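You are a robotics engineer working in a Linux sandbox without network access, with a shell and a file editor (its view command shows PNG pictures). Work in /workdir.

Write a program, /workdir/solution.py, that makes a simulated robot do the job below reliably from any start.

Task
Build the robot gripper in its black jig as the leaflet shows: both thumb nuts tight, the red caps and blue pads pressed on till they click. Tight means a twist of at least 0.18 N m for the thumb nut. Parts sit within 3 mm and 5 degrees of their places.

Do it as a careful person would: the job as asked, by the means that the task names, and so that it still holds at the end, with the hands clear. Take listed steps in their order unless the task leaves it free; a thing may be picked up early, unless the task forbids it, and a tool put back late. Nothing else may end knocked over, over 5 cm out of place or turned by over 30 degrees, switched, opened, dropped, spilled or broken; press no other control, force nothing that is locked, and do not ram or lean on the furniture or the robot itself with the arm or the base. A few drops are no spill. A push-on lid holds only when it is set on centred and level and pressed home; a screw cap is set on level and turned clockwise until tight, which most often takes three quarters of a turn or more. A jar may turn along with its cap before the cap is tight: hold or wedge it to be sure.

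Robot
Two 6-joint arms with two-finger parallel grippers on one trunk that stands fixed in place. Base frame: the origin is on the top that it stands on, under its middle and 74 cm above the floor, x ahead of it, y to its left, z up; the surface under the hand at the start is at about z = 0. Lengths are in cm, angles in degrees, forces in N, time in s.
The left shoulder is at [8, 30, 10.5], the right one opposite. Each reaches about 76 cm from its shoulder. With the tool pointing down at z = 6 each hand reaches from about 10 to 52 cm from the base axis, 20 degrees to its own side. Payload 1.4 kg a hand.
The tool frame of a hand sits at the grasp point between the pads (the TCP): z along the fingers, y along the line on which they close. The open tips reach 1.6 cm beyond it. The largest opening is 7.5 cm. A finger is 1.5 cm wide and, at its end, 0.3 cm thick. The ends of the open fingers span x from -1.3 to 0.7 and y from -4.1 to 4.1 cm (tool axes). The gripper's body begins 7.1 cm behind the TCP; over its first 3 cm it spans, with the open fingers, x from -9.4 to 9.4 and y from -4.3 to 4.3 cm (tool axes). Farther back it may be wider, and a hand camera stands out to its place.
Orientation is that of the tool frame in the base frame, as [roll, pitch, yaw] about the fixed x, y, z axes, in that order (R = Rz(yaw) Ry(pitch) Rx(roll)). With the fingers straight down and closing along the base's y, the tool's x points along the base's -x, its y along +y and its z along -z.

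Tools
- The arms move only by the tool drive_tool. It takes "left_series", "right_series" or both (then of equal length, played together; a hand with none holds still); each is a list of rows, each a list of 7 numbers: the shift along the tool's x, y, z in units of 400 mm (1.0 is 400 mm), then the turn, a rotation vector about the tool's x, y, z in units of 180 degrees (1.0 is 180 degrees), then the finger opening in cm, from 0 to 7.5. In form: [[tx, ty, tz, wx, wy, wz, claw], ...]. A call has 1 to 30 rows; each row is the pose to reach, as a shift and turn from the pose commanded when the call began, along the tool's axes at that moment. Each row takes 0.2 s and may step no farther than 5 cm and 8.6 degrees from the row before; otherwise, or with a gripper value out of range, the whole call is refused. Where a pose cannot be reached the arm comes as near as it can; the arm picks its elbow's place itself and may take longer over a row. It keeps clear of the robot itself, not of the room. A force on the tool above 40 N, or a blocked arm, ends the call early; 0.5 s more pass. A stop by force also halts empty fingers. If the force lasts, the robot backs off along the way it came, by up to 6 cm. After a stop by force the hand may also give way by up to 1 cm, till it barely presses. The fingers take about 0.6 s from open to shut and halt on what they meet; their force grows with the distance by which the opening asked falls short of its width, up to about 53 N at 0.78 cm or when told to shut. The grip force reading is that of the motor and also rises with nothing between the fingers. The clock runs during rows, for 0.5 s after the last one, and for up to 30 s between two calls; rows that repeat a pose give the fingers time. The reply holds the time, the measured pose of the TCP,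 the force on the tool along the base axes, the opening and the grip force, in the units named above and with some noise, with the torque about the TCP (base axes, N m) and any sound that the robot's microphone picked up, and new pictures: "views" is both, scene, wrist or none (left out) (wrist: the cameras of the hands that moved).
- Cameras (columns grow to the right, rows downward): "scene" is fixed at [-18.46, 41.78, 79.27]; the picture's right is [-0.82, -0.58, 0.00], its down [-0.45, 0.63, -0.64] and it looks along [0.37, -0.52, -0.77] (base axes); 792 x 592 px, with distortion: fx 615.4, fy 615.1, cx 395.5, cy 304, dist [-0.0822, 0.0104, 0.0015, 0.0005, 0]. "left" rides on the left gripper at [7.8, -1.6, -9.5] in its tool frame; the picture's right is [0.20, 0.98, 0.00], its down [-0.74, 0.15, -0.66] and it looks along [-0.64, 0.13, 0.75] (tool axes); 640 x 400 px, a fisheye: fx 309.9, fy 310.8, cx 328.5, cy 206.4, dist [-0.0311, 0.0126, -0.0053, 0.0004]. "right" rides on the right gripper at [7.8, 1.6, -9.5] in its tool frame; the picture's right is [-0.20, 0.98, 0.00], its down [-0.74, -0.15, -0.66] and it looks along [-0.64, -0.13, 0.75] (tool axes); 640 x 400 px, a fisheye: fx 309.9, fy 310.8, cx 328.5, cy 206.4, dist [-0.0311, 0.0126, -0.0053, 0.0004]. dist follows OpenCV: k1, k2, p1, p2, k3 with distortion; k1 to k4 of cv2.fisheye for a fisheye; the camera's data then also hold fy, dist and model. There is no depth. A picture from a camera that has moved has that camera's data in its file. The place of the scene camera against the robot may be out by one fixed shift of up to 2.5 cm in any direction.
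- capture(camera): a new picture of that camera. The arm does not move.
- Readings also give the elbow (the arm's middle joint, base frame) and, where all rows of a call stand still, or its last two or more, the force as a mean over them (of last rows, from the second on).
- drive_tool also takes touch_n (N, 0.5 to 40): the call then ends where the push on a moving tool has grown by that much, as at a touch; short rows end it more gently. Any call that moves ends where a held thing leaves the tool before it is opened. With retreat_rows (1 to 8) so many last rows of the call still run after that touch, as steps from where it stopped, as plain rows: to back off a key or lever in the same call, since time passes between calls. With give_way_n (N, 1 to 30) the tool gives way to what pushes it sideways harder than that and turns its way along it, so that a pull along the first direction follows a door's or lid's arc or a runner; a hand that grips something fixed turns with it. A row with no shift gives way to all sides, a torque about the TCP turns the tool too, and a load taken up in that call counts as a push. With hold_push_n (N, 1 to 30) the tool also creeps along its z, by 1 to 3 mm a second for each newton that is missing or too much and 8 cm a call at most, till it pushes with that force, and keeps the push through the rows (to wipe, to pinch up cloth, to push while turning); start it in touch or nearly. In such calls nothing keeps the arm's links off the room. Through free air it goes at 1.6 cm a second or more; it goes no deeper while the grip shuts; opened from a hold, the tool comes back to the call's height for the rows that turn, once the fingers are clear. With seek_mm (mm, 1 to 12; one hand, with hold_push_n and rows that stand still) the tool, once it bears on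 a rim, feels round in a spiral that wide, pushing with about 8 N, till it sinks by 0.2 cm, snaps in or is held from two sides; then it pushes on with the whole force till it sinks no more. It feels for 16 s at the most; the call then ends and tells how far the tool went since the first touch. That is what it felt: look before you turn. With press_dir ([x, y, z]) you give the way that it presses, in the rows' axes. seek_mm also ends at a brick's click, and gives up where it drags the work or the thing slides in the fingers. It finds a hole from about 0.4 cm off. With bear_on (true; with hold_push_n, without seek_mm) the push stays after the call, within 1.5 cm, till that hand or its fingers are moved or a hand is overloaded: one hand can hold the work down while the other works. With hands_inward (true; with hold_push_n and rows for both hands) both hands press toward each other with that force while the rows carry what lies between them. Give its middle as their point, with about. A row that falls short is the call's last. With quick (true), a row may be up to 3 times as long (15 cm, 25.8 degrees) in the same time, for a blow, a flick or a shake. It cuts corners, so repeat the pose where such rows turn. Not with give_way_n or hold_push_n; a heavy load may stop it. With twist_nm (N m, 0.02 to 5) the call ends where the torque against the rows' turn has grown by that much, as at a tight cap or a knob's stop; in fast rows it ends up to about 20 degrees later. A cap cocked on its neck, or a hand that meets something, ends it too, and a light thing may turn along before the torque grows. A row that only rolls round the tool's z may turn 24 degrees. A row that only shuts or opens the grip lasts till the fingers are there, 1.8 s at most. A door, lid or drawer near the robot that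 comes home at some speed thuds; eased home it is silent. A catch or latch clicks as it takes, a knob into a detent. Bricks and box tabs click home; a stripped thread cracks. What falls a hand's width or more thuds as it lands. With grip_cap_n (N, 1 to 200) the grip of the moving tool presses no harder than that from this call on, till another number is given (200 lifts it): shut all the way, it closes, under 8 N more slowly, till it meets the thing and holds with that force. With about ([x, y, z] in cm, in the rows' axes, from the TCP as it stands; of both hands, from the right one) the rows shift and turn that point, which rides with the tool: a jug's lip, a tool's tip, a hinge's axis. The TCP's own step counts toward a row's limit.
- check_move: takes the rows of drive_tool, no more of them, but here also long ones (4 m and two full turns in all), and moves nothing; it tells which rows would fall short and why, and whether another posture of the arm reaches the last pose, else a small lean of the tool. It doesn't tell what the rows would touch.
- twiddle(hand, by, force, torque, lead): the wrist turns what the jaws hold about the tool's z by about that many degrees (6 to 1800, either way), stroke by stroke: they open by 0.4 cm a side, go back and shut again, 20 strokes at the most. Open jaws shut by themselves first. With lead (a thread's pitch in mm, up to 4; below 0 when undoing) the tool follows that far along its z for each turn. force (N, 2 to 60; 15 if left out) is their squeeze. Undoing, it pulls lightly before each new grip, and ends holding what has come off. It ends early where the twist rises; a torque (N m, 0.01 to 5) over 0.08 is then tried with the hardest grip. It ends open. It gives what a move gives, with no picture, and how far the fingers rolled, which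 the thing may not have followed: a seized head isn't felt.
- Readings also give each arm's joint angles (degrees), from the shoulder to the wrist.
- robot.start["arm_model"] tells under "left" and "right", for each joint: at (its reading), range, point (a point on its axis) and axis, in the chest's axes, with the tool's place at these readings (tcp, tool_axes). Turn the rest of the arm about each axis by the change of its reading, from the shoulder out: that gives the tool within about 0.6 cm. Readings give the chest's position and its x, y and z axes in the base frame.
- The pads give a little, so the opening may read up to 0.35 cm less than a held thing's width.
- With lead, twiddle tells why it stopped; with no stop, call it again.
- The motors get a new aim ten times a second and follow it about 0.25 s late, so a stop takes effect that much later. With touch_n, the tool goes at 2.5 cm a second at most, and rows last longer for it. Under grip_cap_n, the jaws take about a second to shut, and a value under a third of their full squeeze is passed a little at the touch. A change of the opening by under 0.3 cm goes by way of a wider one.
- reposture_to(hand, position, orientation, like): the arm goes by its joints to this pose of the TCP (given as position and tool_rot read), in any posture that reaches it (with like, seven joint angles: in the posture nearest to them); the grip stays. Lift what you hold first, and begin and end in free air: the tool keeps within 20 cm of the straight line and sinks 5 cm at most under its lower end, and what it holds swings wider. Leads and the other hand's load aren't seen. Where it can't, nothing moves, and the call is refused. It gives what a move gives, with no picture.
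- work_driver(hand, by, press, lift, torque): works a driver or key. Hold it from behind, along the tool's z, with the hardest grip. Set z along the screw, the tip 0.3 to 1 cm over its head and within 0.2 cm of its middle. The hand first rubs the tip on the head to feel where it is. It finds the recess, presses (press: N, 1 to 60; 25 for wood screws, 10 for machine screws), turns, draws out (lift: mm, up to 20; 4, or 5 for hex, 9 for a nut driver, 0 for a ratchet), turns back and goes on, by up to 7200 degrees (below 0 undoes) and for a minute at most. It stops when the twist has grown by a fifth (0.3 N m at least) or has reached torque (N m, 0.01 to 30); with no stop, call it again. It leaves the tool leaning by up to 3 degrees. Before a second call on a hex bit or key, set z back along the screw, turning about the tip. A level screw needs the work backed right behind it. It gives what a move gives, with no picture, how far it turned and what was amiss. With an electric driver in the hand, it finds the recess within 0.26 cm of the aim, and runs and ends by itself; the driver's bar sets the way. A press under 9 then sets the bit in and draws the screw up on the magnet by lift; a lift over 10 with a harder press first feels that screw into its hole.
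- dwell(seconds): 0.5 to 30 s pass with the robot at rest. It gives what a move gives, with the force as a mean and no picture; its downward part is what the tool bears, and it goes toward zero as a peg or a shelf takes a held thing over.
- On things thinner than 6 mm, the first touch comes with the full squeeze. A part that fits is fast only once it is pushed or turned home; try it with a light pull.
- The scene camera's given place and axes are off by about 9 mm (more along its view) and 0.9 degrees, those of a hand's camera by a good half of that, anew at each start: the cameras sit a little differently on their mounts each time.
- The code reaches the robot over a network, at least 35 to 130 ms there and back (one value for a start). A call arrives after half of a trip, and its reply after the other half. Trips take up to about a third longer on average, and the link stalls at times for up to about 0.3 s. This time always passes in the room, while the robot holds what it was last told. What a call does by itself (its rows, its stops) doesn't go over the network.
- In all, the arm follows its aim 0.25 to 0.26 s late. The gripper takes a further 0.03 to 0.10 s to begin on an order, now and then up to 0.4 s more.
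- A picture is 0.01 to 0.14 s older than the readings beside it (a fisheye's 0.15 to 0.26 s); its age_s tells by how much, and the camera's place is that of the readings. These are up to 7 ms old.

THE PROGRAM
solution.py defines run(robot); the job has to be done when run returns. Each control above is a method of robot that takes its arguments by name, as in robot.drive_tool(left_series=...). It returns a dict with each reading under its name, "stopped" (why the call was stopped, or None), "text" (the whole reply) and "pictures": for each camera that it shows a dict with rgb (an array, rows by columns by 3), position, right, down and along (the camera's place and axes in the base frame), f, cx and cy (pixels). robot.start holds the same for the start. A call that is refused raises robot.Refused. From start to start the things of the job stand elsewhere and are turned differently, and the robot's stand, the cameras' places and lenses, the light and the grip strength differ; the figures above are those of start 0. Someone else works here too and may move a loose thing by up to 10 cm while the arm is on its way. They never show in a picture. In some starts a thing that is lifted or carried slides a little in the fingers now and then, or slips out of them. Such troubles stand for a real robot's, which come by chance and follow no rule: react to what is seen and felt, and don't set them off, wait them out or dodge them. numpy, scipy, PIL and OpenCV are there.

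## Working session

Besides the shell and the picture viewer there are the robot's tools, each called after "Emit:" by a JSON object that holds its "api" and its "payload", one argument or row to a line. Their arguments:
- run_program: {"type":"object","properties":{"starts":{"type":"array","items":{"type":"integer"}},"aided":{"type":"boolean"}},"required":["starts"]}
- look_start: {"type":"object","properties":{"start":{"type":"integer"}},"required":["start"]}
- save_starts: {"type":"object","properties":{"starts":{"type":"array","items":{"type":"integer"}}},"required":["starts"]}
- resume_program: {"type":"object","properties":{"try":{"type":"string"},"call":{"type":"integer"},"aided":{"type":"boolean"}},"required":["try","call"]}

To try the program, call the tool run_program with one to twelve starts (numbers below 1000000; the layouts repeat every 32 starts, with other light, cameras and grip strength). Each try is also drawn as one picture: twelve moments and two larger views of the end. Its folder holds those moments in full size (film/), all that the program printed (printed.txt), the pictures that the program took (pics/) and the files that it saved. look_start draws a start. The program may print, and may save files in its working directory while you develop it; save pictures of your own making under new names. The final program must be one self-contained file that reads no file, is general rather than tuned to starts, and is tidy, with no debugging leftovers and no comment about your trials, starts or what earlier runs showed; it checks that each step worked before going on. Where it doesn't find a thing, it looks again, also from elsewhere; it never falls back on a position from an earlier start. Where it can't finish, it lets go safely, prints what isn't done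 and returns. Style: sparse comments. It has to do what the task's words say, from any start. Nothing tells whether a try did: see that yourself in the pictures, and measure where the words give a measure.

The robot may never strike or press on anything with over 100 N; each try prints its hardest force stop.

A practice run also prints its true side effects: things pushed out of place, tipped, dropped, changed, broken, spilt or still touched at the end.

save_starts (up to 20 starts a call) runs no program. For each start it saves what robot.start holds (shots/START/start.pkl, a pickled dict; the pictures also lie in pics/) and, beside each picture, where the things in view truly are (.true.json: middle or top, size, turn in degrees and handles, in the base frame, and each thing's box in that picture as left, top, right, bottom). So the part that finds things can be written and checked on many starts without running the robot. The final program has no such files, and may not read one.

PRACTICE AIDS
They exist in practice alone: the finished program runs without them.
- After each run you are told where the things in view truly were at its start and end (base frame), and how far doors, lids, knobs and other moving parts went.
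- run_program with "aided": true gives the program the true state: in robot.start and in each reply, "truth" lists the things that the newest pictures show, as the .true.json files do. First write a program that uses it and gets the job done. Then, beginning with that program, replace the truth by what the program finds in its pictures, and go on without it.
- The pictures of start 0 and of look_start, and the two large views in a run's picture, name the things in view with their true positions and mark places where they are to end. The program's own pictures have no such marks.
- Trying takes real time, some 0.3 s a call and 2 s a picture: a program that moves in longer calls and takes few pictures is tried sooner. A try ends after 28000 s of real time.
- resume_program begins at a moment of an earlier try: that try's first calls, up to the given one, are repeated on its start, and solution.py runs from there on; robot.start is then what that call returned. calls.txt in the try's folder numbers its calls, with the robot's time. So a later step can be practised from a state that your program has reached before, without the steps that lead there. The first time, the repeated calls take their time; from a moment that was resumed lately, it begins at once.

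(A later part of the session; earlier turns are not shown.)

```bash
cd /workdir; cat src/a_geom.py src/b_cam.py src/c_edges.py
```

```text
from functools import lru_cache

import cv2
import numpy as np
from scipy import ndimage
from scipy.spatial import ConvexHull
from scipy.spatial.distance import cdist
from scipy.spatial.transform import Rotation

rad, deg, norm = np.radians, np.degrees, np.linalg.norm


# ---------------------------------------------------------------- poses (cm, degrees)

def shift(x=0.0, y=0.0, z=0.0):
    T = np.eye(4)
    T[:3, 3] = x, y, z
    return T


def turn(axis, angle):
    c, s = np.cos(rad(angle)), np.sin(rad(angle))
    i, j = (axis + 1) % 3, (axis + 2) % 3
    T = np.eye(4)
    T[i, i], T[i, j], T[j, i], T[j, j] = c, -s, s, c
    return T


def flat(x, y, yaw=0.0, z=0.0):
    return shift(x, y, z) @ turn(2, yaw)


def inv(T):
    out = np.eye(4)
    out[:3, :3] = T[:3, :3].T
    out[:3, 3] = -T[:3, :3].T @ T[:3, 3]
    return out


def apply(T, points):
    return np.asarray(points, float) @ T[:3, :3].T + T[:3, 3]


def from_vec(v):
    T = np.eye(4)
    T[:3, :3] = cv2.Rodrigues(rad(np.asarray(v[3:6], float)))[0]
    T[:3, 3] = v[:3]
    return T


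def to_vec(T):
    return np.r_[T[:3, 3], Rotation.from_matrix(T[:3, :3]).as_rotvec(degrees=True)]


def yaw_of(T):
    return deg(np.arctan2(T[1, 0], T[0, 0]))


def tilt_of(T):
    return deg(np.arccos(min(1.0, abs(T[2, 2]))))


def wrap(angle, period=360.0):
    return (angle + period / 2) % period - period / 2


def heading(angle):
    return np.array([np.cos(rad(angle)), np.sin(rad(angle))])


DOWN = turn(1, 180)


def tool_pose(p, yaw, pitch=0.0, roll=0.0):
    """Fingers down; the camera looks towards `yaw`, and `pitch` swings the fingers that way."""
    return shift(*p) @ turn(2, yaw) @ turn(1, -pitch) @ turn(0, roll) @ DOWN


# ---------------------------------------------------------------- arm kinematics

UPPER, FORE, WRIST, HAND = 26.4, (24.5, 6.0), 7.4, (4.4, 0.0, 16.63)


class Chain:
    """One arm's links. Joints: azimuth, shoulder, elbow, wrist pitch, wrist lean, roll."""

    def __init__(self, side):
        self.base = np.array([6.0, 30.0 * side, 10.5])
        swing = sorted((148.0 * side, -173.0 * side))
        self.low = np.array([swing[0], -88, 2, -88, -88, -118.0])
        self.high = np.array([swing[1], 118, 175, 88, 88, 118.0])

    def frames(self, q):
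        f1 = shift(*self.base) @ turn(2, q[0])
        f2 = f1 @ shift(2) @ turn(1, q[1])
        f3 = f2 @ shift(z=UPPER) @ turn(1, q[2] - 90)
        f4 = f3 @ shift(FORE[0], 0, FORE[1]) @ turn(1, q[3] - 90)
        f5 = f4 @ shift(z=-WRIST) @ turn(0, q[4])
        f6 = f5 @ turn(2, q[5])
        return np.array([f1, f2, f3, f4, f5, f6, f6 @ DOWN @ shift(*HAND)])

    def fk(self, q):
        return self.frames(q)[-1]

    def ik(self, T):
        p = T[:3, 3] - T[:3, :3] @ HAND - self.base
        azimuth = deg(np.arctan2(p[1], p[0]))
        R = turn(2, -azimuth) @ T @ DOWN
        pitch = np.arctan2(R[0, 2], R[2, 2])
        lean, roll = -np.arcsin(np.clip(R[1, 2], -1, 1)), np.arctan2(R[1, 0], R[1, 1])
        r, z = np.hypot(p[0], p[1]) - 2 + WRIST * np.sin(pitch), p[2] + WRIST * np.cos(pitch)
        fore, d = np.hypot(*FORE), np.hypot(r, z)
        if not 5 < d < UPPER + fore:
            return None
        shoulder = np.arctan2(r, z) - np.arccos((UPPER ** 2 + d * d - fore ** 2) / (2 * UPPER * d))
        elbow = np.pi - np.arccos((UPPER ** 2 + fore ** 2 - d * d) / (2 * UPPER * fore)) + np.arctan2(FORE[1], FORE[0])
        return np.r_[azimuth, deg([shoulder, elbow, pitch + np.pi - shoulder - elbow, lean, roll])]

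    def slack(self, q):
        """Degrees left to the nearest joint limit or to a stretched elbow."""
        return -90.0 if q is None else min((q - self.low).min(), (self.high - q).min(), q[2] - 26)


# ---------------------------------------------------------------- cameras

class Lens:
    def __init__(self, picture):
        self.f = np.array([picture["f"], picture["fy"]])
        self.c = np.array([picture["cx"], picture["cy"]])
        self.k = np.asarray(picture["dist"], float)
        self.fisheye = picture["model"] == "fisheye"
        self.size = picture["rgb"].shape[1::-1]

    def project(self, p):
        x, y, z = p[..., 0], p[..., 1], p[..., 2]
        k = self.k
        if self.fisheye:
            r = np.hypot(x, y) + 1e-9
            t = np.minimum(np.arctan2(r, z), 1.6)
            s = t * t
            g = t * (1 + s * (k[0] + s * (k[1] + s * (k[2] + s * k[3])))) / r
            return np.stack([x * g, y * g], -1) * self.f + self.c
        z = np.maximum(z, 1e-3)
        x, y = x / z, y / z
        s = np.minimum(x * x + y * y, 1.5)
        g = 1 + s * (k[0] + s * (k[1] + s * k[4]))
        return np.stack([x * g + 2 * k[2] * x * y + k[3] * (s + 2 * x * x),
                         y * g + 2 * k[3] * x * y + k[2] * (s + 2 * y * y)], -1) * self.f + self.c

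    def rays(self, pixels):
        pixels = np.asarray(pixels, float)
        K = np.array([[self.f[0], 0, self.c[0]], [0, self.f[1], self.c[1]], [0, 0, 1]])
        undo = cv2.fisheye.undistortPoints if self.fisheye else cv2.undistortPoints
        xy = undo(pixels.reshape(-1, 1, 2), K, self.k).reshape(pixels.shape)
        d = np.concatenate([xy, np.ones_like(xy[..., :1])], -1)
        return d / norm(d, axis=-1, keepdims=True)


def camera_pose(position, right, along):
    T = shift(*position)
    T[:3, :3] = Rotation.from_matrix(np.array([right, np.cross(along, right), along], float).T).as_matrix()
    return T


def camera_mount(side):
    return camera_pose((7.8, -1.6 * side, -9.4), (0.2028 * side, 0.9792, 0), (-0.6433, 0.1333 * side, 0.7539))


def read_pose(reply, hand):
    T = shift(*reply[hand + "_position"])
    T[:3, :3] = Rotation.from_euler("xyz", reply[hand + "_tool_rot"], degrees=True).as_matrix()
    return T


def sample(image, pixels):
    p = pixels.reshape(-1, 2).astype(np.float32)
    n = len(p)
    p = np.vstack([p, np.zeros((-n % 512, 2), np.float32)]).reshape(-1, 512, 2)
    out = cv2.remap(image, p, None, cv2.INTER_LINEAR, borderMode=cv2.BORDER_REPLICATE)
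    return out.reshape(-1, *image.shape[2:])[:n].reshape(pixels.shape[:-1] + image.shape[2:])


# ---------------------------------------------------------------- shapes and their outlines

PAD = 64
ANY, DARK, BRIGHT, LINE = 0, 1, -1, 2   # what lies inside an edge; LINE is a thin bright mark


def arc(centre, r, a0=0.0, a1=360.0, n=20):
    return np.asarray(centre) + r * heading(np.linspace(a0, a1, n, endpoint=a1 - a0 < 360)).T


def rounded(x0, x1, y0, y1, r):
    corners = (x1 - r, y1 - r), (x0 + r, y1 - r), (x0 + r, y0 + r), (x1 - r, y0 + r)
    return np.vstack([arc(c, r, 90 * i, 90 * i + 90, 5 if r else 1) for i, c in enumerate(corners)])


def stadium(a, b, r):
    way = deg(np.arctan2(b[1] - a[1], b[0] - a[0]))
    return np.vstack([arc(b, r, way - 90, way + 90, 11), arc(a, r, way + 90, way + 270, 11)])


def lifted(outline, z):
    return np.c_[outline, np.full(len(outline), float(z))]


class Shape:
    """Convex solids and surface marks, with points sampled along their edges."""

    def __init__(self, step=0.2):
        self.step = step
        self.solids, self.corners, self.rows = [], [], []

    def edge(self, a, b, na, nb, kind, crease):
        length = norm(b - a)
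        n = max(1, int(length / self.step + 0.37))
        for t in (np.arange(n) + 0.5) / n:
            self.rows.append([*(a + t * (b - a)), *((b - a) / length), *na, *nb,
                              kind, crease, length / n / 0.2, len(self.solids)])

    def hull(self, points, kind=ANY, crease=True, drawn=True):
        hull = ConvexHull(points)
        p, normals = hull.points, hull.equations[:, :3]
        edges = {}
        for i, face in enumerate(hull.simplices):
            for k, j in enumerate(hull.neighbors[i]):
                if i < j and normals[i] @ normals[j] < 0.9999:
                    edges[tuple(sorted(np.delete(face, k)))] = normals[i], normals[j]
        for (a, b), (na, nb) in sorted(edges.items()) if drawn else ():
            self.edge(p[a], p[b], na, nb, kind, crease and na @ nb < 0.5)
        self.solids.append(np.unique(hull.equations.round(5), axis=0))
        self.corners.append(p[hull.vertices])
        return self

    def prism(self, outline, z0, z1, **how):
        return self.hull(np.vstack([lifted(outline, z0), lifted(outline, z1)]), **how)

    def post(self, centre, r, z0, z1, taper=0.0, **how):
        rings = [lifted(arc(centre, r), z0), lifted(arc(centre, r), z1 - taper)]
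        return self.hull(np.vstack(rings + [lifted(arc(centre, r - taper), z1)] * (taper > 0)), **how)

    def mark(self, outline, z, kind=ANY, closed=True, plane=np.eye(4)):
        p, up = apply(plane, lifted(outline, z)), plane[:3, 2]
        for a, b in zip(p, np.roll(p, -1, 0)) if closed else zip(p, p[1:]):
            self.edge(a, b, np.cross(b - a, up) / norm(b - a), up, kind, 2)
        return self

    def done(self):
        r = np.array(self.rows).reshape(-1, 16)
        keep = np.ones(len(r), bool)
        for i, planes in enumerate(self.solids):
            for a, b in ((r[:, 6:9], r[:, 9:12]), (r[:, 9:12], r[:, 6:9])):
                inside = ((r[:, :3] + 0.06 * a - 0.03 * b) @ planes[:, :3].T + planes[:, 3] < 0).all(1)
                keep &= ~inside | (r[:, 15] == i) | (r[:, 13] == 2)
        r = r[keep]
        self.p, self.t, self.na, self.nb = r[:, :3], r[:, 3:6], r[:, 6:9], r[:, 9:12]
        self.kind, self.crease, self.weight = r[:, 12], r[:, 13], r[:, 14]
        self.planes = np.vstack(self.solids)
        self.starts = np.cumsum([0] + [len(s) for s in self.solids[:-1]])
        self.points = np.vstack(self.corners)
        self.centre = (self.points.min(0) + self.points.max(0)) / 2
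        self.radius = norm(self.points - self.centre, axis=1).max()
        return self

    def distance(self, points):
        """A lower bound of each point's distance from the shape; below zero inside it."""
        return np.maximum.reduceat(points @ self.planes[:, :3].T + self.planes[:, 3], self.starts, 1).min(1)

    def hides(self, eye, points, grow=-0.02):
        """Which of the points this shape hides from the eye (both in its own frame)."""
        at_eye = self.planes[:, :3] @ eye + self.planes[:, 3] - grow
        at_point = points @ self.planes[:, :3].T + self.planes[:, 3] - grow
        cross = at_eye / (at_eye - at_point + 1e-12)
        enter = np.where(at_eye > 0, np.where(at_point > 0, 2.0, cross), 0.0)
        leave = np.where((at_eye <= 0) & (at_point > 0), cross, 1.0)
        return (np.maximum.reduceat(enter, self.starts, 1) < np.minimum.reduceat(leave, self.starts, 1)).any(1)


class Picture:
    def __init__(self, picture):
        self.rgb = picture["rgb"]
        self.lens = Lens(picture)
        self.given = camera_pose(picture["position"], picture["right"], picture["along"])
        mix = np.array([[0.33, 0.45, 0.22], [0.9, -0.9, 0.0], [0.45, 0.45, -0.9]], np.float32)
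        self.colour = cv2.transform(cv2.GaussianBlur(self.rgb.astype(np.float32), (0, 0), 0.6), mix)
        self.maps = None

    def edge_maps(self):
        """How much of an edge each pixel lies on or beside, for twelve directions."""
        if self.maps is None:
            scale = np.sqrt(self.colour[..., :1] / 100 + 0.2) * 8
            gx, gy = (cv2.Sobel(self.colour, -1, *d) / scale for d in ((1, 0), (0, 1)))
            xx, xy, yy = (cv2.GaussianBlur((a * b).sum(2), (0, 0), 0.8) for a, b in ((gx, gx), (gx, gy), (gy, gy)))
            strength = np.maximum(((xx - yy) ** 2 + 4 * xy ** 2) ** 0.25 - 1.5, 0)
            strength /= strength + 4
            double = np.arctan2(2 * xy, xx - yy)
            self.maps = np.zeros((12, strength.shape[0] + 2 * PAD, strength.shape[1] + 2 * PAD), np.float32)
            for k in range(12):
                m = strength * np.maximum(np.cos(double - np.float32(k * np.pi / 6)), 0) ** 2
                self.maps[k, PAD:-PAD, PAD:-PAD] = cv2.GaussianBlur(cv2.dilate(m, np.ones((2, 2))), (0, 0), 1.0)
        return self.maps

    def shows(self, uv, margin=4):
        w, h = self.lens.size
        ok = (uv > margin).all(-1) & (uv < np.array([w, h]) - 1 - margin).all(-1)
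        return ok & (norm(uv - self.lens.c, axis=-1) < 312 - margin) if self.lens.fisheye else ok


class Trace:
    """The edges of a shape that a picture should show, and the picture's edges near them.

    `pose` and the poses of the `blockers` (shape, pose, margin) are in the camera's frame.
    """

    def __init__(self, picture, shape, pose, blockers=(), every=1):
        self.picture = picture
        eye = inv(pose)[:3, 3]
        sight = eye - shape.p
        fa, fb = (shape.na * sight).sum(1), (shape.nb * sight).sum(1)
        rim = (fa * fb < 0) & (shape.crease < 2)
        drawn = rim | (shape.crease == 1) & (fa > 0) & (fb > 0) | (shape.crease == 2) & (fb > 0)
        i = np.flatnonzero(drawn)[::every]
        self.whole = shape.weight[i].sum()
        i = i[picture.shows(picture.lens.project(apply(pose, shape.p[i])))]
        i = i[~shape.hides(eye, shape.p[i])]
        for other, place, margin in blockers:
            back = inv(place)
            i = i[~other.hides(back[:3, 3], apply(back @ pose, shape.p[i]), margin)]
        self.index, self.p, self.weight, self.rim = i, shape.p[i], shape.weight[i], rim[i]
        mark = shape.crease[i] == 2
        self.kind = np.where(self.rim | mark, shape.kind[i], ANY)
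        self.uv = self.pixels(pose)
        along = picture.lens.project(apply(pose, self.p + 0.01 * shape.t[i])) - self.uv
        self.along = along / (norm(along, axis=1, keepdims=True) + 1e-9)
        self.normal = self.along[:, ::-1] * (1, -1)
        out = shape.na[i] + shape.nb[i] * ~mark[:, None]
        out = picture.lens.project(apply(pose, self.p + 0.01 * out)) - self.uv
        self.normal *= np.where((out * self.normal).sum(1) < 0, -1, 1)[:, None]
        self.ways = np.round(np.arctan2(self.normal[:, 1], self.normal[:, 0]) * 12 / np.pi).astype(int) % 12
        self.weight = self.weight * np.clip(norm(along, axis=1) * 100 * norm(sight[i], axis=1)
                                            / picture.lens.f[0], 0, 1)

    def pixels(self, pose):
        return self.picture.lens.project(apply(pose, self.p))

    def slide(self, reach):
        """The shift in the picture that lays the outline best on edges, and its score."""
        maps = self.picture.edge_maps()
        total = np.zeros((2 * reach + 1, 2 * reach + 1), np.float32)
        for k, (u, v), w in zip(self.ways, np.round(self.uv + 0.5).astype(int) + PAD, self.weight.astype(np.float32)):
            total += w * maps[k, v - reach:v + reach + 1, u - reach:u + reach + 1]
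        v, u = np.unravel_index(total.argmax(), total.shape)
        return np.array([u - reach, v - reach], float), total[v, u] / (self.weight.sum() + 1)

    def scores(self, uv):
        """How well the outline lies on edges for each set of pixels."""
        u, v = np.moveaxis(np.clip(np.round(uv + 0.5), -PAD, self.picture.lens.size).astype(int) + PAD, -1, 0)
        return self.picture.edge_maps()[self.ways, v, u] @ self.weight / (self.weight.sum() + 1)

    def profile(self, reach):
        """Edge strength at whole pixels along each normal."""
        s = np.arange(-reach - 2, reach + 3)
        at = self.uv[:, None] + s[:, None] * self.normal[:, None]
        c = sum(sample(self.picture.colour, at + k * self.along[:, None]) for k in (-1.2, 0, 1.2)) / 3
        slope = (c[:, 3:-1] - c[:, 1:-3]) / 2
        light = c[..., 0]
        ridge = light[:, 2:-2] - np.maximum(light[:, :-4], light[:, 4:]) / 2 - (light[:, :-4] + light[:, 4:]) / 4
        kind = self.kind[:, None]
        strength = np.where(kind == ANY, norm(slope, axis=2), np.where(kind == LINE, ridge, slope[..., 0] * kind))
        return strength, np.sqrt(light[:, 2:-2] / 100 + 0.2)

    def search(self, reach):
        strength, scale = self.profile(reach + 1)
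        a, b, c = strength[:, :-2], strength[:, 1:-1], strength[:, 2:]
        peak = np.where((b > a) & (b >= c), b / scale[:, 1:-1], 0)
        place = np.arange(-reach, reach + 1) + 0.5 * (a - c) / np.minimum(a - 2 * b + c, -1e-6)
        best = np.argsort(-peak, axis=1)[:, :4]
        self.offsets = np.clip(np.take_along_axis(place, best, 1), -reach - 1, reach + 1)
        peak = np.maximum(np.take_along_axis(peak, best, 1) - 1.5, 0)
        self.strengths = peak / (peak + 5) * np.sqrt(peak / (peak[:, :1] + 1e-6))
        return self

    def moved(self, pose):
        return ((self.pixels(pose) - self.uv) * self.normal).sum(1)

    def match(self, moved, spread):
        """Each point's distance to its likely edge, and how likely that edge is."""
        gap = self.offsets - moved[:, None]
        like = self.strengths * np.exp(-0.5 * (gap / spread) ** 2)
        total = like.sum(1)
        return (like * gap).sum(1) / (total + 1e-9), total / (total + 0.15)

    def support(self, pose):
        """The share of the outline in view that lies on an edge of the picture."""
        return float(self.weight @ self.match(self.moved(pose), 0.8)[1] / (self.weight.sum() + 1e-9))


class Fit:
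    """A shape's pose in a camera's frame, refined on the picture's edges.

    `prior` and `info` are inverse covariances of a small move in the shape's own frame.
    """

    def __init__(self, picture, shape, pose, prior, blockers=(), reaches=(6, 3), mean=None):
        mean = pose if mean is None else mean
        steps = np.diag([0.01, 0.01, 0.01, 0.1, 0.1, 0.1])
        self.info, self.support, self.seen, self.pose = np.zeros((6, 6)), 0.0, 0.0, pose
        for reach in reaches:
            self.trace = trace = Trace(picture, shape, pose, blockers)
            if len(trace.p) < 6:
                return
            trace.search(reach)
            J = np.stack([trace.moved(pose @ from_vec(d)) / d.sum() for d in steps], 1)
            for spread in np.geomspace(reach / 2, max(0.7, reach / 6), 6):
                gap, trust = trace.match(trace.moved(pose), spread)
                w = trace.weight * trust * 0.5 / max(1.0, spread)
                self.info = J.T @ (J * w[:, None])
                pull = J.T @ (w * gap) - prior @ to_vec(inv(mean) @ pose)
                pose = pose @ from_vec(np.linalg.solve(self.info + prior, pull))
        self.pose, self.support, self.seen = pose, trace.support(pose), trace.weight.sum()


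def sure(*sigmas):
    return np.diag(1 / np.square(np.array(sigmas, float)))


def panned(picture, pose, uv, step):
    """The pose after a turn about the camera that moves pixel uv by step."""
    a, b = picture.lens.rays([uv, uv + step])
    return from_vec(np.r_[0, 0, 0, deg(np.cross(a, b))]) @ pose
```

```bash
cd /workdir; cat src/d_models.py src/e_calib.py
```

```text
# ---------------------------------------------------------------- the kit

PALM_Y, KNUCKLE, POSTS = -5.66, (3.735, 1.69), ((0.0, 0.0), (3.105, -1.2))
HOLES, STUD, PEGS = ((1.6, 1.505), (4.705, 0.305)), (2.92, -1.385), ((1.553, -0.6), (0.0, 2.78))
PITCH, BLADE_Y = 3.6, 6.04


def both(points):
    return [(m * x, y) for x, y in points for m in (1, -1)]


def jig_shape():
    s = Shape(0.3).prism(rounded(-9.477, 9.477, -10.722, 10.722, 0.66), -0.83, 0, kind=DARK, crease=False)
    for m in (1, -1):
        s.mark(rounded(m * 3.734 - 0.851, m * 3.734 + 0.851, 2.52, 9.4, 0.31), 0, LINE)
        s.mark(stadium((m * 3.738, 1.682), (m * 6.846, 0.495), 0.947), 0, LINE)
        bar = (5.921, 0.35), (5.986, 0.6), (6.28, 0.6)
        s.hull([(m * x, PALM_Y + y, z) for y in (-2.55, 2.55) for x, z in bar], BRIGHT, False)
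        for k in (1, -1):
            bar = (2.594, 0.35), (2.765, 0.6), (2.973, 0.6)
            s.hull([(m * x, PALM_Y + k * y, z) for x in (3.61, 5.865) for y, z in bar], BRIGHT, False)
            s.mark(arc((m * 8.322, k * 9.57), 0.458, n=12), 0.27, BRIGHT)
    for peg in both(np.add(PEGS, KNUCKLE)):
        s.mark(arc(peg, 0.29, n=10), 0.605, BRIGHT)
    s.mark(np.array([(-1.2, -8.3), (-1.2, -9.043), (1.2, -9.043), (1.2, -8.3)]), 0, LINE, False)
    return s.done()


def palm_shape():
    outline = rounded(-5.785, 5.785, -2.487, 2.487, 0.49)
    s = Shape().prism(outline, 0, 1.39, drawn=False).mark(outline, 1.39)
    s.prism(rounded(-1.56, 1.56, -2.49, -1.755, 0), 1.39, 2.38)
    s.prism(rounded(-0.9, 0.9, -3.3, -2.49, 0), 0.1, 2.0, drawn=False)
    for hole in both(HOLES):
        s.mark(arc(hole, 0.497), 1.39)
    for stud in both([STUD]):
        s.post(stud, 0.61, 1.39, 2.43).post(stud, 0.296, 2.43, 4.0)
    return s.done()


def finger_shape(m):
    posts = np.multiply(POSTS, (m, 1))
    s = Shape().prism(stadium(*posts, 0.895), 0.03, 1.34).prism(rounded(-0.8, 0.8, 0, 4.28, 0), 0.03, 1.34)
    s.prism(rounded(-0.8, 0.8, 4.28, 7.6, 0), 0.03, 0.55).prism(rounded(-0.24, 0.24, 5.03, 7.05, 0), 0.55, 1.84)
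    for post, peg in zip(posts, np.multiply(PEGS, (m, 1))):
        s.post(post, 0.393, 1.34, 3.27, 0.08).mark(arc(peg, 0.352), 1.34)
    return s.done()


def cover_shape():
    s = Shape().prism(rounded(-5.78, 5.78, -2.485, 2.485, 0.51), 0.05, 0.76, crease=False)
    for hole, r in zip(both([*HOLES, STUD]), (0.46, 0.46, 0.46, 0.46, 0.365, 0.365)):
        s.mark(arc(hole, r), 0.76)
    return s.done()


def link_shape():
    s = Shape().prism(stadium((0, -3.115), (0, 3.115), 0.777), 0.08, 0.9, crease=False)
    return s.mark(arc((0, 3.112), 0.465), 0.9).mark(arc((0, -3.112), 0.465), 0.9).done()


def rack_shape():
    outline = rounded(-6.99, 6.99, -1.795, 1.795, 0.48)
    s = Shape().prism(outline, 0, 1.6, drawn=False).mark(outline, 1.6)
    for k in range(4):
        s.mark(arc(((k - 1.5) * PITCH, 0), 0.555), 1.6)
    return s.done()


def leaflet_shape(half=21.0):
    s = Shape(1.0).hull([(x, y, z) for x in (-half, half) for y, z in ((0, 0), (15, 26), (20, 0))], drawn=False)
    face = turn(0, 60)
    s.mark(rounded(-half, half, 0, 30, 0), 0.05, plane=face)
    s.mark(rounded(10.78, 19.56, 1.54, 11.6, 0), 0.05, DARK, plane=face)
    for left in (-19.6, 18.8), (-9.5, 17.5), (0.5, 17.6), (10.6, 17.7), (-19.6, 4.3), (-9.5, 4.1), (0.5, 5.7):
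        s.mark(np.add(left, [(0, 0), (5.9, -1.85), (9, 2.8), (3.1, 4.65)]), 0.05, DARK, plane=face)
    return s.done()


@lru_cache(None)
def jaw_shape(opening):
    s = Shape()
    rings = ((0.6, -0.6), (0, 0.27), 1.31), ((0.6, -2.91), (0.07, 0.755), -1.35), ((0.63, -6.75), (0.35, 2.46), -5.5)
    for m in (1, -1):
        tip, neck, root = ([(x, m * (opening / 2 + y), z) for x in xs for y in ys] for xs, ys, z in rings)
        s.hull(tip + neck, DARK, False).hull(neck + root, DARK, False)
    half = max(4.4, opening / 2 + 3)
    return s.prism(rounded(-11, 0.9, -half, half, 0), -10, -5.3, drawn=False).done()


SHAPES = {
    "jig": jig_shape(), "palm": palm_shape(), "right finger": finger_shape(1), "left finger": finger_shape(-1),
    "cover": cover_shape(), "link": link_shape(), "rack": rack_shape(), "leaflet": leaflet_shape(),
    "pin": Shape().post((0, 0), 0.385, 0, 3.28, 0.08).done(),
    "pad": Shape().prism(rounded(-0.752, 0.752, -1.502, 1.502, 0.19), 0.08, 1.86, crease=False).done(),
    "cap": Shape().post((0, 0), 0.735, 0.08, 1.22, crease=False).done(),
    "nut": Shape().post((0, 0), 1.26, 0.56, 1.48, crease=False).post((0, 0), 0.7, 0, 0.56, drawn=False)
                  .mark(arc((0, 0), 0.33), 1.48).done(),
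}


# ---------------------------------------------------------------- calibration

JIG = shift(z=0.8)
MASSES = ((1, (0, 0, 13), 1.0), (2, (12, 0, 6), 0.9), (3, (2, 0, -5), 0.4), (5, (0, 0, -5), 1.05))
AXES = 2, 1, 1, 1, 0, 2


def twists(frames, axes, T):
    """How a turn of one degree about each of these axes moves T, in T's own frame."""
    a = np.array([f[:3, k] for f, k in zip(frames, axes)])
    arm = T[:3, 3] - np.array([f[:3, 3] for f in frames])
    return np.c_[rad(np.cross(a, arm)) @ T[:3, :3], a @ T[:3, :3]].T


def carried(A, B):
    """Turns a small move of frame A into the move of B, which rides on it (each in its own frame)."""
    return np.c_[np.r_[B[:3, :3].T @ A[:3, :3], np.zeros((3, 3))], twists([A] * 3, range(3), B)]


class Calibration:
    """Finds where the robot stands in the jig's frame, and for each arm what its readings leave out.

    An arm has 6 joint offsets, 3 sags, 6 plays, 6 numbers for its camera's mount and 5 for its foot.
    """

    MEAN = np.r_[np.zeros(6), 0.0, 0.0, 0.5, -0.1, [-0.04] * 5, np.zeros(11)]
    SIGMA = np.r_[2.5, 2, 2, 4, 3, 3, 0.3, 0.3, 0.5, [0.05] * 6, 0.6, 0.6, 0.6, 1, 1, 1, 0.5, 0.5, 0.5, 0.7, 0.7]
    LOOSE = np.array([0.07, 0.05, 0.05, 0.1, 0.1, 0.1])

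    def __init__(self):
        self.chains = Chain(1), Chain(-1)
        self.mean = np.r_[self.MEAN, self.MEAN, 0, 0, 0]
        self.prior = sure(*self.SIGMA, *self.SIGMA, 3, 3, 5)
        self.cov, self.sights = np.linalg.inv(self.prior), []
        self.adopt(self.mean.copy())

    def own(self, i):
        return self.x[26 * i:26 * i + 26]

    def adopt(self, x):
        self.x, self.stand = x, flat(*x[-3:])
        self.mounts = [camera_mount(1 - 2 * i) @ from_vec(self.own(i)[15:21]) for i in (0, 1)]
        bases = [shift(*chain.base[:2]) for chain in self.chains]
        self.feet = [self.stand @ b @ from_vec(np.r_[self.own(i)[21:], 0]) @ inv(b) for i, b in enumerate(bases)]

    def expect_jig(self, pose):
        """Start from this place of the jig in the robot's base frame."""
        stand = inv(flat(*pose[:2, 3], yaw_of(pose)))
        self.mean[-3:] = *stand[:2, 3], yaw_of(stand)
        self.adopt(np.r_[self.x[:-3], self.mean[-3:]])

    def terms(self, i, q, lash):
        frames = self.chains[i].frames(q)
        sag = np.zeros((6, 3))
        for link, centre, mass in MASSES:
            for j in range(1, min(link, 3) + 1):
                lever = (apply(frames[link], centre) - frames[j][:3, 3]) @ frames[0][:3, 0]
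                sag[j, j - 1] += 0.0981 * mass * lever
        return np.c_[np.eye(6), sag, np.diag(lash)]

    def error(self, i, q, lash):
        return self.terms(i, q, lash) @ self.own(i)[:15]

    def tool(self, i, q, lash):
        return self.feet[i] @ self.chains[i].fk(q + self.error(i, q, lash))

    def joints_for(self, i, tool, lash=np.zeros(6)):
        """The joint readings at which the tool truly has this pose."""
        true = self.chains[i].ik(inv(self.feet[i]) @ tool)
        return None if true is None else true - self.error(i, true - self.own(i)[:6], lash)

    def jacobians(self, i, q, terms, seen):
        """Where a thing seen from the camera lies, and how joints and parameters move it."""
        frames = self.feet[i] @ self.chains[i].frames(q + terms @ self.own(i)[:15])
        camera = frames[-1] @ self.mounts[i]
        place = camera @ seen
        by_joint = twists(frames[:6], AXES, place)
        by_foot = carried(self.feet[i] @ shift(*self.chains[i].base[:2]), place)[:, :5]
        J = np.zeros((6, len(self.x)))
        J[:, 26 * i:26 * i + 26] = np.c_[by_joint @ terms, carried(camera, place), by_foot]
        J[:, -3:] = carried(shift(*self.stand[:3, 3]), place)[:, [0, 1, 5]]
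        return place, (by_joint * self.LOOSE ** 2) @ by_joint.T, J

    def doubt(self, i, q, lash, seen):
        """Covariance of a thing's place in the camera's frame, as the arm's model gives it."""
        _, loose, J = self.jacobians(i, q, self.terms(i, q, lash), seen)
        return J @ self.cov @ J.T + loose + 1e-4 * np.eye(6)

    def learn(self, what, i, q, lash, fit):
        """`what` was seen: the jig, the hand's own jaws, or a thing lying on the table."""
        cov = np.linalg.inv(fit.info + 1e-3 * np.eye(6)) + np.diag([4e-4] * 3 + [4e-3] * 3)
        self.sights.append((what, i, q, self.terms(i, q, lash), fit.pose, cov))
        for _ in range(2 if len(self.sights) < 8 else 1):
            H = self.improve()
        if len(self.sights) >= 36:
            self.prior, self.mean, self.sights = H, self.x.copy(), []

    def improve(self):
        H, g = self.prior.copy(), self.prior @ (self.mean - self.x)
        for what, i, q, terms, seen, cov in self.sights:
            place, loose, J = self.jacobians(i, q, terms, seen)
            rows = slice(0, 6)
            if what == "jaws":
                J *= np.isin(np.arange(len(self.x)) - 26 * i, range(15, 21))
                gap = to_vec(inv(self.mounts[i] @ seen))
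            elif what == "jig":
                cov, gap = cov + loose, to_vec(inv(place) @ JIG)
            else:
                rows = slice(2, 5)
                cov, gap = 2 * cov + loose, to_vec(inv(place) @ flat(*place[:2, 3], yaw_of(place)))
            J, gap, cov = J[rows], gap[rows], cov[rows, rows]
            W = np.linalg.inv(cov) / (1 + gap @ np.linalg.solve(cov + J @ self.cov @ J.T, gap) / 25)
            H += J.T @ W @ J
            g += J.T @ W @ gap
        self.cov = np.linalg.inv(H)
        self.adopt(self.x + self.cov @ g)
        return H
```

```bash
cd /workdir; cat src/f_arms.py src/g_find.py src/h_scout.py
```

```text
# ---------------------------------------------------------------- the bench and the arms

TIP = 1.45     # how far the fingertips reach beyond the TCP
ALOFT = 6.6    # whatever travels stays this high over the table
OPEN = 7.5

# Balls round the arm: link, centre and radius. The first seven lie next to its foot.
LINK_BALLS = np.array([
    (0, 0, 0, -6, 4.2), (0, 1.5, 0, 0, 4.8), *((1, 0, 0, z, 3.8) for z in (6, 11, 16)), (1, 0, 0, 21, 4.8),
    (1, 0, 0, 26.4, 5.3), (2, 4, 0, 5, 5), *((2, x, 0, 6, 3.5) for x in (10, 15, 20)), (2, 24.5, 0, 6, 4.3),
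    (3, 4, 0, -6, 4), (4, 0, 0, 0, 4), (6, -4.4, 0, -12, 3.8), (6, 8.4, 0, -10.2, 3.0), (6, 3, 0, -12.5, 2.5),
    *((6, x, y, -7.6, 2.2) for x in (-9, -6, -3, -0.8) for y in (-2.4, 2.4))])
JAW_BALLS = np.array([*((x, 1.3, -5.8, 1.5) for x in (-9.3, -6.5, -3.5, -0.6)), (-4.3, 0.8, -4, 1.1),
                      (-2.2, 0.5, -2.2, 1.0), (-0.4, 0.7, -3, 1.2), (-0.4, 0.2, -0.6, 0.9), (0, 0.1, 0.8, 0.65)])
POLE_BALLS = np.array([(0, 0, 2, 5.3), (0, 0, 7, 4.3), *((-z / 3, 0, 7 + z, 3) for z in range(4, 60, 4))])


class Trouble(Exception):
    """A step did not work out; it may be tried again."""


class Thing:
    def __init__(self, kind, pose, quality=0.0):
        self.kind, self.shape, self.pose, self.quality = kind, SHAPES[kind], pose, quality

    @property
    def centre(self):
        return apply(self.pose, self.shape.centre)


class Bench:
    """What stands where, in the jig's frame with z = 0 on the table."""

    FREE = np.array([(-50, -32), (50, 30)])     # where parts are looked for
    BOUNDS = (Shape().prism(rounded(55, 99, -99, 99, 0), -9, 99, drawn=False)
              .prism(rounded(-199, 99, 39, 99, 0), -9, 99, drawn=False)
              .prism(rounded(-199, -49, 12, 99, 0), -9, 13, drawn=False).done())

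    def __init__(self):
        self.loose, self.built = [], []
        self.jig = Thing("jig", JIG)
        self.leaflet = Thing("leaflet", flat(-1, 17.5))
        self.leaflet.shape = leaflet_shape(29.0)    # kept wide until it has been seen

    def distance(self, points):
        return np.minimum(self.BOUNDS.distance(points), self.leaflet.shape.distance(apply(inv(self.leaflet.pose), points)))

    def near(self, point, reach, but=()):
        return [t for t in self.loose + self.built if t not in but and norm(t.centre - point) < reach + t.shape.radius]

    def gap(self, shape, pose, others):
        """How far a shape at this pose stays from the other things."""
        gaps = [9.0]
        for thing in others:
            between = inv(thing.pose) @ pose
            gaps += [thing.shape.distance(apply(between, shape.p)).min(),
                     shape.distance(apply(inv(between), thing.shape.p)).min()]
        return min(gaps)


class Arm:
    """Moves one arm by true poses in the jig's frame."""

    def __init__(self, robot, index, cal, bench):
        self.robot, self.index, self.cal, self.bench = robot, index, cal, bench
        self.name, self.chain = ("left", "right")[index], cal.chains[index]
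        self.other = self.held = None   # `held` is a Thing posed in the tool's frame
        self.opening, self.trim, self.lash = OPEN, np.eye(4), np.zeros(6)
        self.q = self.chain.ik(read_pose(robot.start, self.name))
        self.note(robot.start)

    def note(self, reply):
        self.reply, self.reading = reply, read_pose(reply, self.name)
        self.width = reply[self.name + "_grip_width"]
        q = self.chain.ik(self.reading)
        self.lash, self.q = np.clip(self.lash + (q - self.q) / 0.15, -1, 1), q

    @property
    def tool(self):
        return self.trim @ self.cal.tool(self.index, self.q, self.lash)

    @property
    def mount(self):
        return self.cal.mounts[self.index]

    @property
    def foot(self):
        return apply(self.cal.feet[self.index], self.chain.base)

    def solve(self, tool, slack=2.5):
        q = self.cal.joints_for(self.index, inv(self.trim) @ tool, self.lash)
        return q if self.chain.slack(q) >= slack else None

    # -- keeping clear

    def balls(self, q, opening, held=None):
        frames = self.cal.feet[self.index] @ self.chain.frames(q + self.cal.own(self.index)[:6])
        f = frames[LINK_BALLS[:, 0].astype(int)]
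        links = np.c_[np.einsum("nij,nj->ni", f[:, :3, :3], LINK_BALLS[:, 1:4]) + f[:, :3, 3], LINK_BALLS[:, 4]]
        jaw = JAW_BALLS + (0, opening / 2, 0, 0)
        hand = [jaw, jaw * (1, -1, 1, 1)]
        if held:
            points = held.shape.points[::max(1, len(held.shape.points) // 24)]
            hand.append(np.c_[apply(held.pose, points), np.full(len(points), 0.1)])
        hand = np.vstack(hand)
        return np.vstack([links, np.c_[apply(frames[-1], hand[:, :3]), hand[:, 3]]])

    def surroundings(self):
        pole = np.c_[apply(self.cal.stand, POLE_BALLS[:, :3]), POLE_BALLS[:, 3]]
        return np.vstack([pole, self.other.balls(self.other.q, self.other.width)])

    def room(self, q, opening, held, around):
        """The arm's least distance from the room and the robot, and the height of its hand."""
        balls = self.balls(q, opening, held)
        own, hand, moving = balls[:7], balls[13:], balls[2:]
        gaps = [(self.bench.distance(moving[:, :3]) - moving[:, 3]).min()]
        gaps += [(cdist(a[:, :3], b[:, :3]) - a[:, 3:] - b[:, 3]).min() for a, b in ((moving, around), (hand, own))]
        return min(gaps), (hand[:, 2] - hand[:, 3]).min()

    def aloft(self, tool, opening, held, around, margin=0.8):
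        """Joints that put the hand at travelling height over this pose, leaning it if need be."""
        out = tool[:3, 3] - self.foot
        across = np.array([out[1], -out[0], 0]) / np.hypot(*out[:2])
        for lean in (0, 6, 12, 18, 25, 33):
            T = shift(*tool[:3, 3]) @ from_vec(np.r_[0, 0, 0, lean * across]) @ shift(*-tool[:3, 3]) @ tool
            q = self.solve(T)
            if q is not None:
                q = self.solve(shift(z=max(0, ALOFT + 0.6 - self.room(q, opening, held, around)[1])) @ T)
            if q is not None and self.room(q, opening, held, around)[0] >= margin:
                return q
        return None

    def route(self, start, end, opening):
        """Joint waypoints from start to end that keep the arm clear and aloft."""
        around, rng = self.surroundings(), np.random.default_rng(0)
        ends = np.array([self.room(q, opening, self.held, around) for q in (start, end)])
        least = np.minimum(ends.min(0) - 0.2, (2.0, ALOFT))

        def clear(a, b):
            steps = rng.permutation(np.linspace(0, 1, int(abs(b - a) @ (1, 1, 1, 0.6, 0.5, 0.3) / 4) + 3)[1:])
            return all((self.room(a + t * (b - a), opening, self.held, around) >= least).all() for t in steps)

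        if clear(start, end):
            return [end]
        for attempt in range(240):
            t = np.sort(rng.uniform(0, 1, (2, 6)), 0)[:1 + attempt % 2]
            scatter = rng.normal(size=6) * (3, 6, 6, 6, 2, 4) * (1 + attempt / 30) - (0, min(4 + attempt / 3, 30), 0, 0, 0, 0)
            vias = np.clip(start + t * (end - start) + scatter, self.chain.low + (3, 3, 30, 3, 3, 3), self.chain.high - 3)
            way = [start, *vias, end]
            if all(clear(a, b) for a, b in zip(way, way[1:])):
                return way[1:]
        raise Trouble("no clear way for the %s arm" % self.name)

    # -- moving

    def drive(self, poses, opening=None, look=False, **how):
        """Plays poses, given as the readings would have them; returns why it stopped early, if it did."""
        self.opening = self.opening if opening is None else float(np.clip(opening, 0, OPEN))
        poses, origin = list(poses) + [poses[-1]] * 2 * look, self.reading
        while poses:
            part, poses = poses[:30], poses[30:]
            rows = [[*map(float, to_vec(inv(origin) @ T) / (40, 40, 40, 180, 180, 180)), self.opening] for T in part]
            views = "wrist" if look and not poses else "none"
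            reply = self.robot.drive_tool(**{self.name + "_series": rows}, views=views, **how)
            self.note(reply)
            self.other.note(reply)
            origin = part[-1]
            if reply["stopped"] or "out of reach" in reply["text"]:
                return reply["stopped"] or "out of reach"
        return None

    def play(self, way, speed=4.0, **how):
        """Goes through joint waypoints at `speed` cm a row, easing in and out."""
        dense = [self.q]
        for q in way:
            dense += list(np.linspace(dense[-1], q, int(abs(q - dense[-1]).max() / 3) + 2)[1:])
        poses = [self.chain.fk(q) for q in dense]
        steps = np.array([to_vec(inv(a) @ b) for a, b in zip(poses, poses[1:])])
        clock = np.r_[0, np.cumsum(np.maximum(norm(steps[:, :3], axis=1) / speed, norm(steps[:, 3:], axis=1) / 7.2) + 1e-9)]
        rows = int(np.ceil(clock[-1])) + (clock[-1] > 1.5)
        pace = np.ones(rows)
        pace[[0, -1]] = 0.5 if rows > 2 else 1
        ticks = np.cumsum(pace) / pace.sum() * clock[-1]
        path = np.array([np.interp(ticks, clock, column) for column in np.transpose(dense)]).T
        stop = self.drive([self.chain.fk(q) for q in path], **how)
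        for q in [] if stop else dense:
            self.lash = np.where(abs(path[-1] - q) > 0.8, np.sign(path[-1] - q), self.lash)
        return stop

    def line(self, start, end):
        step = to_vec(inv(start) @ end)
        way = [self.solve(start @ from_vec(t * step), 0.5) for t in np.linspace(0, 1, int(norm(step[:3])) + 2)[1:]]
        if any(q is None for q in way):
            raise Trouble("out of the %s arm's reach" % self.name)
        return way

    def move(self, tool, speed=1.5, **how):
        return self.play(self.line(self.tool, tool), speed, **how)

    def travel(self, tool, opening=None, look=False):
        """Rises, goes round whatever is in the way and comes down to this pose."""
        self.trim = np.eye(4)
        width = self.width if self.held or opening is None else max(self.width, opening)
        around, last = self.surroundings(), self.solve(tool, 0.5)
        up, over = self.aloft(self.tool, width, self.held, around, -9), self.aloft(tool, width, self.held, around, 0)
        if last is None or over is None:
            raise Trouble("out of the %s arm's reach" % self.name)
        up = self.q if up is None else up
        stop = self.play([up, *self.route(up, over, width), last], opening=opening, look=look)
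        if stop:
            raise Trouble(stop)


# ---------------------------------------------------------------- looking

def lock_on(picture, shape, poses, reach, blockers=(), every=2):
    """The best of these poses once each has been slid over the picture, and its score."""
    best = 0.0, poses[0]
    for pose in poses:
        trace = Trace(picture, shape, pose, blockers, every)
        if len(trace.p) > 4:
            step, score = trace.slide(reach)
            if score > best[0]:
                best = score, panned(picture, pose, trace.uv.mean(0), step)
    return best


def spot_jig(picture, slop):
    """The jig's pose in the robot's base frame, from a camera whose axes are off by up to `slop` degrees."""
    cell, shape = 0.6, SHAPES["jig"]
    xy = np.stack(np.meshgrid(np.arange(-35, 85, cell), np.arange(-70, 70, cell)), -1)
    points = apply(inv(picture.given), np.dstack([xy, np.full(xy.shape[:2], JIG[2, 3])]))
    uv = picture.lens.project(points)
    shown = picture.shows(uv) & (points[..., 2] > 1)
    light = sample(cv2.GaussianBlur(picture.colour[..., 0], (0, 0), 1), uv)
    dark = (np.clip((0.5 - light / np.percentile(light[shown], 70)) / 0.15, -1, 1) * shown).astype(np.float32)
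    patch, scores = np.stack(np.meshgrid(*[np.arange(-28, 29) * cell] * 2), -1), []
    for yaw in range(0, 180, 6):
        outside = (abs(patch @ turn(2, yaw)[:2, :2]) - (9.5, 10.7)).max(-1)
        plate, ring = outside < 0, (outside > 0.3) & (outside < 2.5)
        scores.append(cv2.filter2D(dark, -1, plate / plate.sum() - ring / ring.sum(), borderType=cv2.BORDER_CONSTANT))
    scores = np.array(scores)
    peaks = np.argwhere((scores == ndimage.maximum_filter(scores, (5, 9, 9), mode="wrap")) & (scores > 0.5))
    best = 0.0, None
    for k, row, column in sorted(peaks, key=lambda i: -scores[tuple(i)])[:6]:
        for flip in (0, 180):
            pose = inv(picture.given) @ flat(*xy[row, column], 6 * k + flip) @ JIG
            tries = [pose @ flat(0, 0, a, z) for a in np.arange(-3 - slop, 4 + slop, 3) for z in np.arange(-slop, slop + 1, 3) / 2]
            pose = lock_on(picture, shape, tries, 12 + 4 * slop, every=3)[1]
            fit = Fit(picture, shape, pose, sure(2, 2, 1.5, 1 + slop, 1 + slop, 5), reaches=(5 + slop, 5, 3, 2))
            score = fit.support * fit.seen / fit.trace.whole
            if score > best[0]:
                best = score, picture.given @ fit.pose
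    return best


class View:
    """A hand camera's picture, with the arm's state when it was taken."""

    def __init__(self, arm):
        self.arm, self.cal = arm, arm.cal
        self.picture = Picture(arm.reply["pictures"][arm.name])
        self.state, self.jaws = (arm.index, arm.q, arm.lash), jaw_shape(round(arm.width, 1))

    @property
    def camera(self):
        return self.cal.tool(*self.state) @ self.arm.mount

    def blockers(self, things=(), margin=0.12):
        back, held = inv(self.camera), self.arm.held
        found = [(self.jaws, inv(self.arm.mount), 0.15)] + [(t.shape, back @ t.pose, margin) for t in things]
        return found + ([(held.shape, inv(self.arm.mount) @ held.pose, 0.2)] if held else [])

    def prior(self, seen, *sigmas):
        return np.linalg.inv(self.cal.doubt(*self.state, seen) + np.diag(np.square(sigmas)))

    def learn_jaws(self):
        pose = inv(self.arm.mount)
        tries = [pose @ flat(0, 0, a) @ shift(-0.64 * d, 0, 0.75 * d) for a in (-2, 0, 2) for d in (-1, -0.5, 0, 0.5, 1)]
        start = lock_on(self.picture, self.jaws, tries, 45)[1]
        fit = Fit(self.picture, self.jaws, start, sure(0.6, 0.6, 0.6, 2, 2, 2), reaches=(12, 6, 3, 2), mean=pose)
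        if fit.support > 0.6:
            self.cal.learn("jaws", *self.state, fit)
        return fit.support > 0.6

    def learn_jig(self, things=()):
        shape, pose = SHAPES["jig"], inv(self.camera) @ JIG
        blockers, start = self.blockers(things, 0.3), pose
        spread = np.sqrt(np.diag(self.cal.doubt(*self.state, pose)))
        if spread[:2].max() > 0.2:
            yaws, lifts = np.arange(-int(spread[5]), int(spread[5]) + 1) * 2.5, np.arange(-int(spread[2] * 2), int(spread[2] * 2) + 1)
            start = lock_on(self.picture, shape, [pose @ flat(0, 0, a, z) for a in yaws for z in lifts], 60, blockers, 3)[1]
        reaches = (12, 8, 5, 3) if spread[:2].max() > 0.2 else (6, 3)
        fit = Fit(self.picture, shape, start, self.prior(pose, *[0.1] * 6) / 4, blockers, reaches, pose)
        if fit.support < 0.68 or fit.seen < 90:
            return None
        self.cal.learn("jig", *self.state, fit)
        return fit

    def find_leaflet(self):
        """The leaflet's best-fitting place behind the jig, and how well it fits."""
        shape, back, best = SHAPES["leaflet"], inv(self.camera), Thing("leaflet", np.eye(4))
        steps = np.stack(np.meshgrid(np.arange(-8, 8, 0.35), np.arange(-3.5, 3.5, 0.35), [0.0]), -1).reshape(-1, 1, 3)
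        for yaw in np.arange(-6, 7, 1.5):
            pose = flat(-1, 20, yaw)
            trace = Trace(self.picture, shape, back @ pose, self.blockers(), 3)
            if trace.weight.sum() < 0.3 * trace.whole:
                break
            scores = trace.scores(self.picture.lens.project(apply(back, apply(pose, trace.p) + steps)))
            if scores.max() > best.quality:
                best = Thing("leaflet", shift(*steps[scores.argmax(), 0]) @ pose, scores.max())
        return best


# ---------------------------------------------------------------- getting to know the bench

class Scout:
    """Finds the jig, calibrates the arms on it and keeps track of the loose parts."""

    def __init__(self, robot):
        self.robot, self.cal, self.bench = robot, Calibration(), Bench()
        self.arms = [Arm(robot, i, self.cal, self.bench) for i in (0, 1)]
        self.arms[0].other, self.arms[1].other = self.arms[::-1]
        self.rng = np.random.default_rng(1)

    def find_jig(self):
        pictures = dict(self.robot.start["pictures"])
        for attempt in range(4):
            best = 0.0, None
            for name in sorted(pictures, reverse=True):
                if best[0] < 0.5:
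                    best = max(best, spot_jig(Picture(pictures[name]), 0 if name == "scene" else 6), key=lambda b: b[0])
            if best[0] > 0.42:
                self.cal.expect_jig(best[1])
                return
            for arm in self.arms:
                azimuth = arm.q[0] - np.sign(arm.chain.base[1]) * 25 * (attempt > 0)
                arm.play([np.array([azimuth, -20, 100, 80, 0, np.sign(arm.chain.base[1]) * -40])], look=True)
                pictures[arm.name] = arm.reply["pictures"][arm.name]
            pictures["scene"] = self.robot.capture(camera="scene")["pictures"]["scene"]
        raise Trouble("the jig is nowhere to be seen")

    def viewpoints(self, arm, targets, distances, count, floor=ALOFT, pitches=(-35, 25)):
        """Clear tool poses whose camera looks at one of the targets."""
        found, around = [], arm.surroundings()
        sight = arm.mount[:3, :3] @ (0, -0.24, 0.97)
        for _ in range(40 * count):
            tool = tool_pose((0, 0, 0), self.rng.uniform(-180, 180), self.rng.uniform(*pitches), self.rng.uniform(-14, 14))
            target = targets[self.rng.integers(len(targets))]
            tool[:3, 3] = target - tool[:3, :3] @ (arm.mount[:3, 3] + sight * self.rng.uniform(*distances))
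            q = arm.solve(tool, 6) if tool[2, 3] > floor else None
            if q is not None and (arm.room(q, OPEN, None, around) >= np.array([4, floor])).all():
                found.append((tool, q))
                if len(found) == count:
                    break
        return found

    def park(self, arm):
        """Folds an arm away, as far from the jig and the other arm as the room allows."""
        around, best = arm.surroundings(), None
        for azimuth in np.arange(arm.chain.low[0] + 8, arm.chain.high[0] - 7, 12):
            q = np.array([azimuth, -35, 135, 72, 0, 0]) - self.cal.own(arm.index)[:6]
            tool = self.cal.tool(arm.index, q, 0 * q)
            score = min(norm(tool[:2, 3]), 50) + min(norm(tool[:2, 3] - arm.other.foot[:2]), 65) - 0.05 * abs(azimuth)
            if arm.room(q, OPEN, None, around)[0] > 4 and (best is None or score > best[0]):
                best = score, tool
        if best and norm(best[1][:3, 3] - arm.tool[:3, 3]) > 6:
            arm.travel(best[1])

    def calibrate(self, arm):
        arm.drive([arm.reading] * 2, OPEN, look=True)
        knows_jaws, learnt, visited = View(arm).learn_jaws(), 0, [arm.q]
        targets = np.c_[self.rng.uniform(-4, 4, (30, 2)), np.zeros(30)]
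        for attempt in range(14):
            floor = (10.5, 9, 8, ALOFT + 0.5)[min(learnt, 3)]
            options = (self.viewpoints(arm, targets, (19, 32), 16, floor)
                       or self.viewpoints(arm, targets, (25, 48), 16, floor, (-10, 40)))
            if not options or learnt == 9:
                break
            novelty = [norm((np.array(visited) - q) * (1, 1, 1, 1, 2, 0.5), axis=1).min() - 0.1 * abs(q - arm.q).max()
                       for _, q in options]
            view = self.look(arm, options[int(np.argmax(novelty))][0])
            if view:
                visited.append(arm.q)
                knows_jaws = view.learn_jaws() if not knows_jaws or learnt in (2, 6) else True
                learnt += view.learn_jig() is not None
                if learnt > 2:
                    self.take_in(view)
        return learnt

    def look(self, arm, tool):
        try:
            arm.travel(tool, OPEN, look=True)
        except Trouble:
            return None
        return View(arm)

    def take_in(self, view):
        if self.bench.leaflet.quality < 0.5:
            leaflet = view.find_leaflet()
            if leaflet.quality > max(0.38, self.bench.leaflet.quality):
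                self.bench.leaflet = leaflet

    def in_sight(self, arm, tool, q, cells):
        """Which points of the table a picture from this pose would show well."""
        camera = tool @ arm.mount
        points = apply(inv(camera), cells)
        ranges = norm(points, axis=1)
        shown = self.lens_picture.shows(self.lens_picture.lens.project(points), 25) & (ranges < 42)
        shown &= camera[2, 3] > 0.52 * ranges
        shown &= ~jaw_shape(OPEN).hides(arm.mount[:3, 3], apply(inv(tool), cells), 0.6)
        balls = np.vstack([arm.surroundings(), arm.balls(q, OPEN)[:7]])
        rays, centres = (cells - camera[:3, 3]) / ranges[:, None], balls[:, :3] - camera[:3, 3]
        along = np.clip(rays @ centres.T, 0, ranges[:, None])
        return shown & ~((centres ** 2).sum(1) - 2 * along * (rays @ centres.T) + along ** 2 < balls[:, 3] ** 2).any(1)

    def survey(self, arm, cells, weights, done, most=8):
        """Looks at the table's cells, the weightiest first, until `done`."""
        for _ in range(most):
            within = weights * (norm(cells - arm.foot, axis=1) < 78)
            if done() or within.sum() < 1:
                return
            targets = cells[self.rng.choice(len(cells), 40, p=within / within.sum())]
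            options = self.viewpoints(arm, targets, (24, 38), 20, pitches=(-35, 35))
            sights = [self.in_sight(arm, tool, q, cells) for tool, q in options]
            gains = [weights @ s / (1 + abs(q - arm.q).max() / 400) for s, (_, q) in zip(sights, options)]
            if not options or max(gains) < 0.025 * weights.max() * len(cells) ** 0.75:
                return
            k = int(np.argmax(gains))
            weights[sights[k]] *= 0.08
            view = self.look(arm, options[k][0])
            if view:
                self.take_in(view)

    def table_cells(self):
        (x0, y0), (x1, y1) = self.bench.FREE
        cells = np.stack(np.meshgrid(np.arange(x0, x1 + 1, 4), np.arange(y0, y1 + 1, 4), [0.0]), -1).reshape(-1, 3)
        return cells[self.bench.distance(cells + (0, 0, 1)) > 0.5]

    def get_ready(self):
        self.find_jig()
        self.lens_picture = Picture(self.robot.start["pictures"]["left"])
        cells = self.table_cells()
        weights = np.ones(len(cells))
        far, near = sorted(self.arms, key=lambda arm: -norm(arm.foot[:2]))
        self.park(far)
        for arm in (near, far):
            print(arm.name, self.calibrate(arm))
            self.survey(arm, cells, weights, lambda: False)
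            self.park(arm)
```

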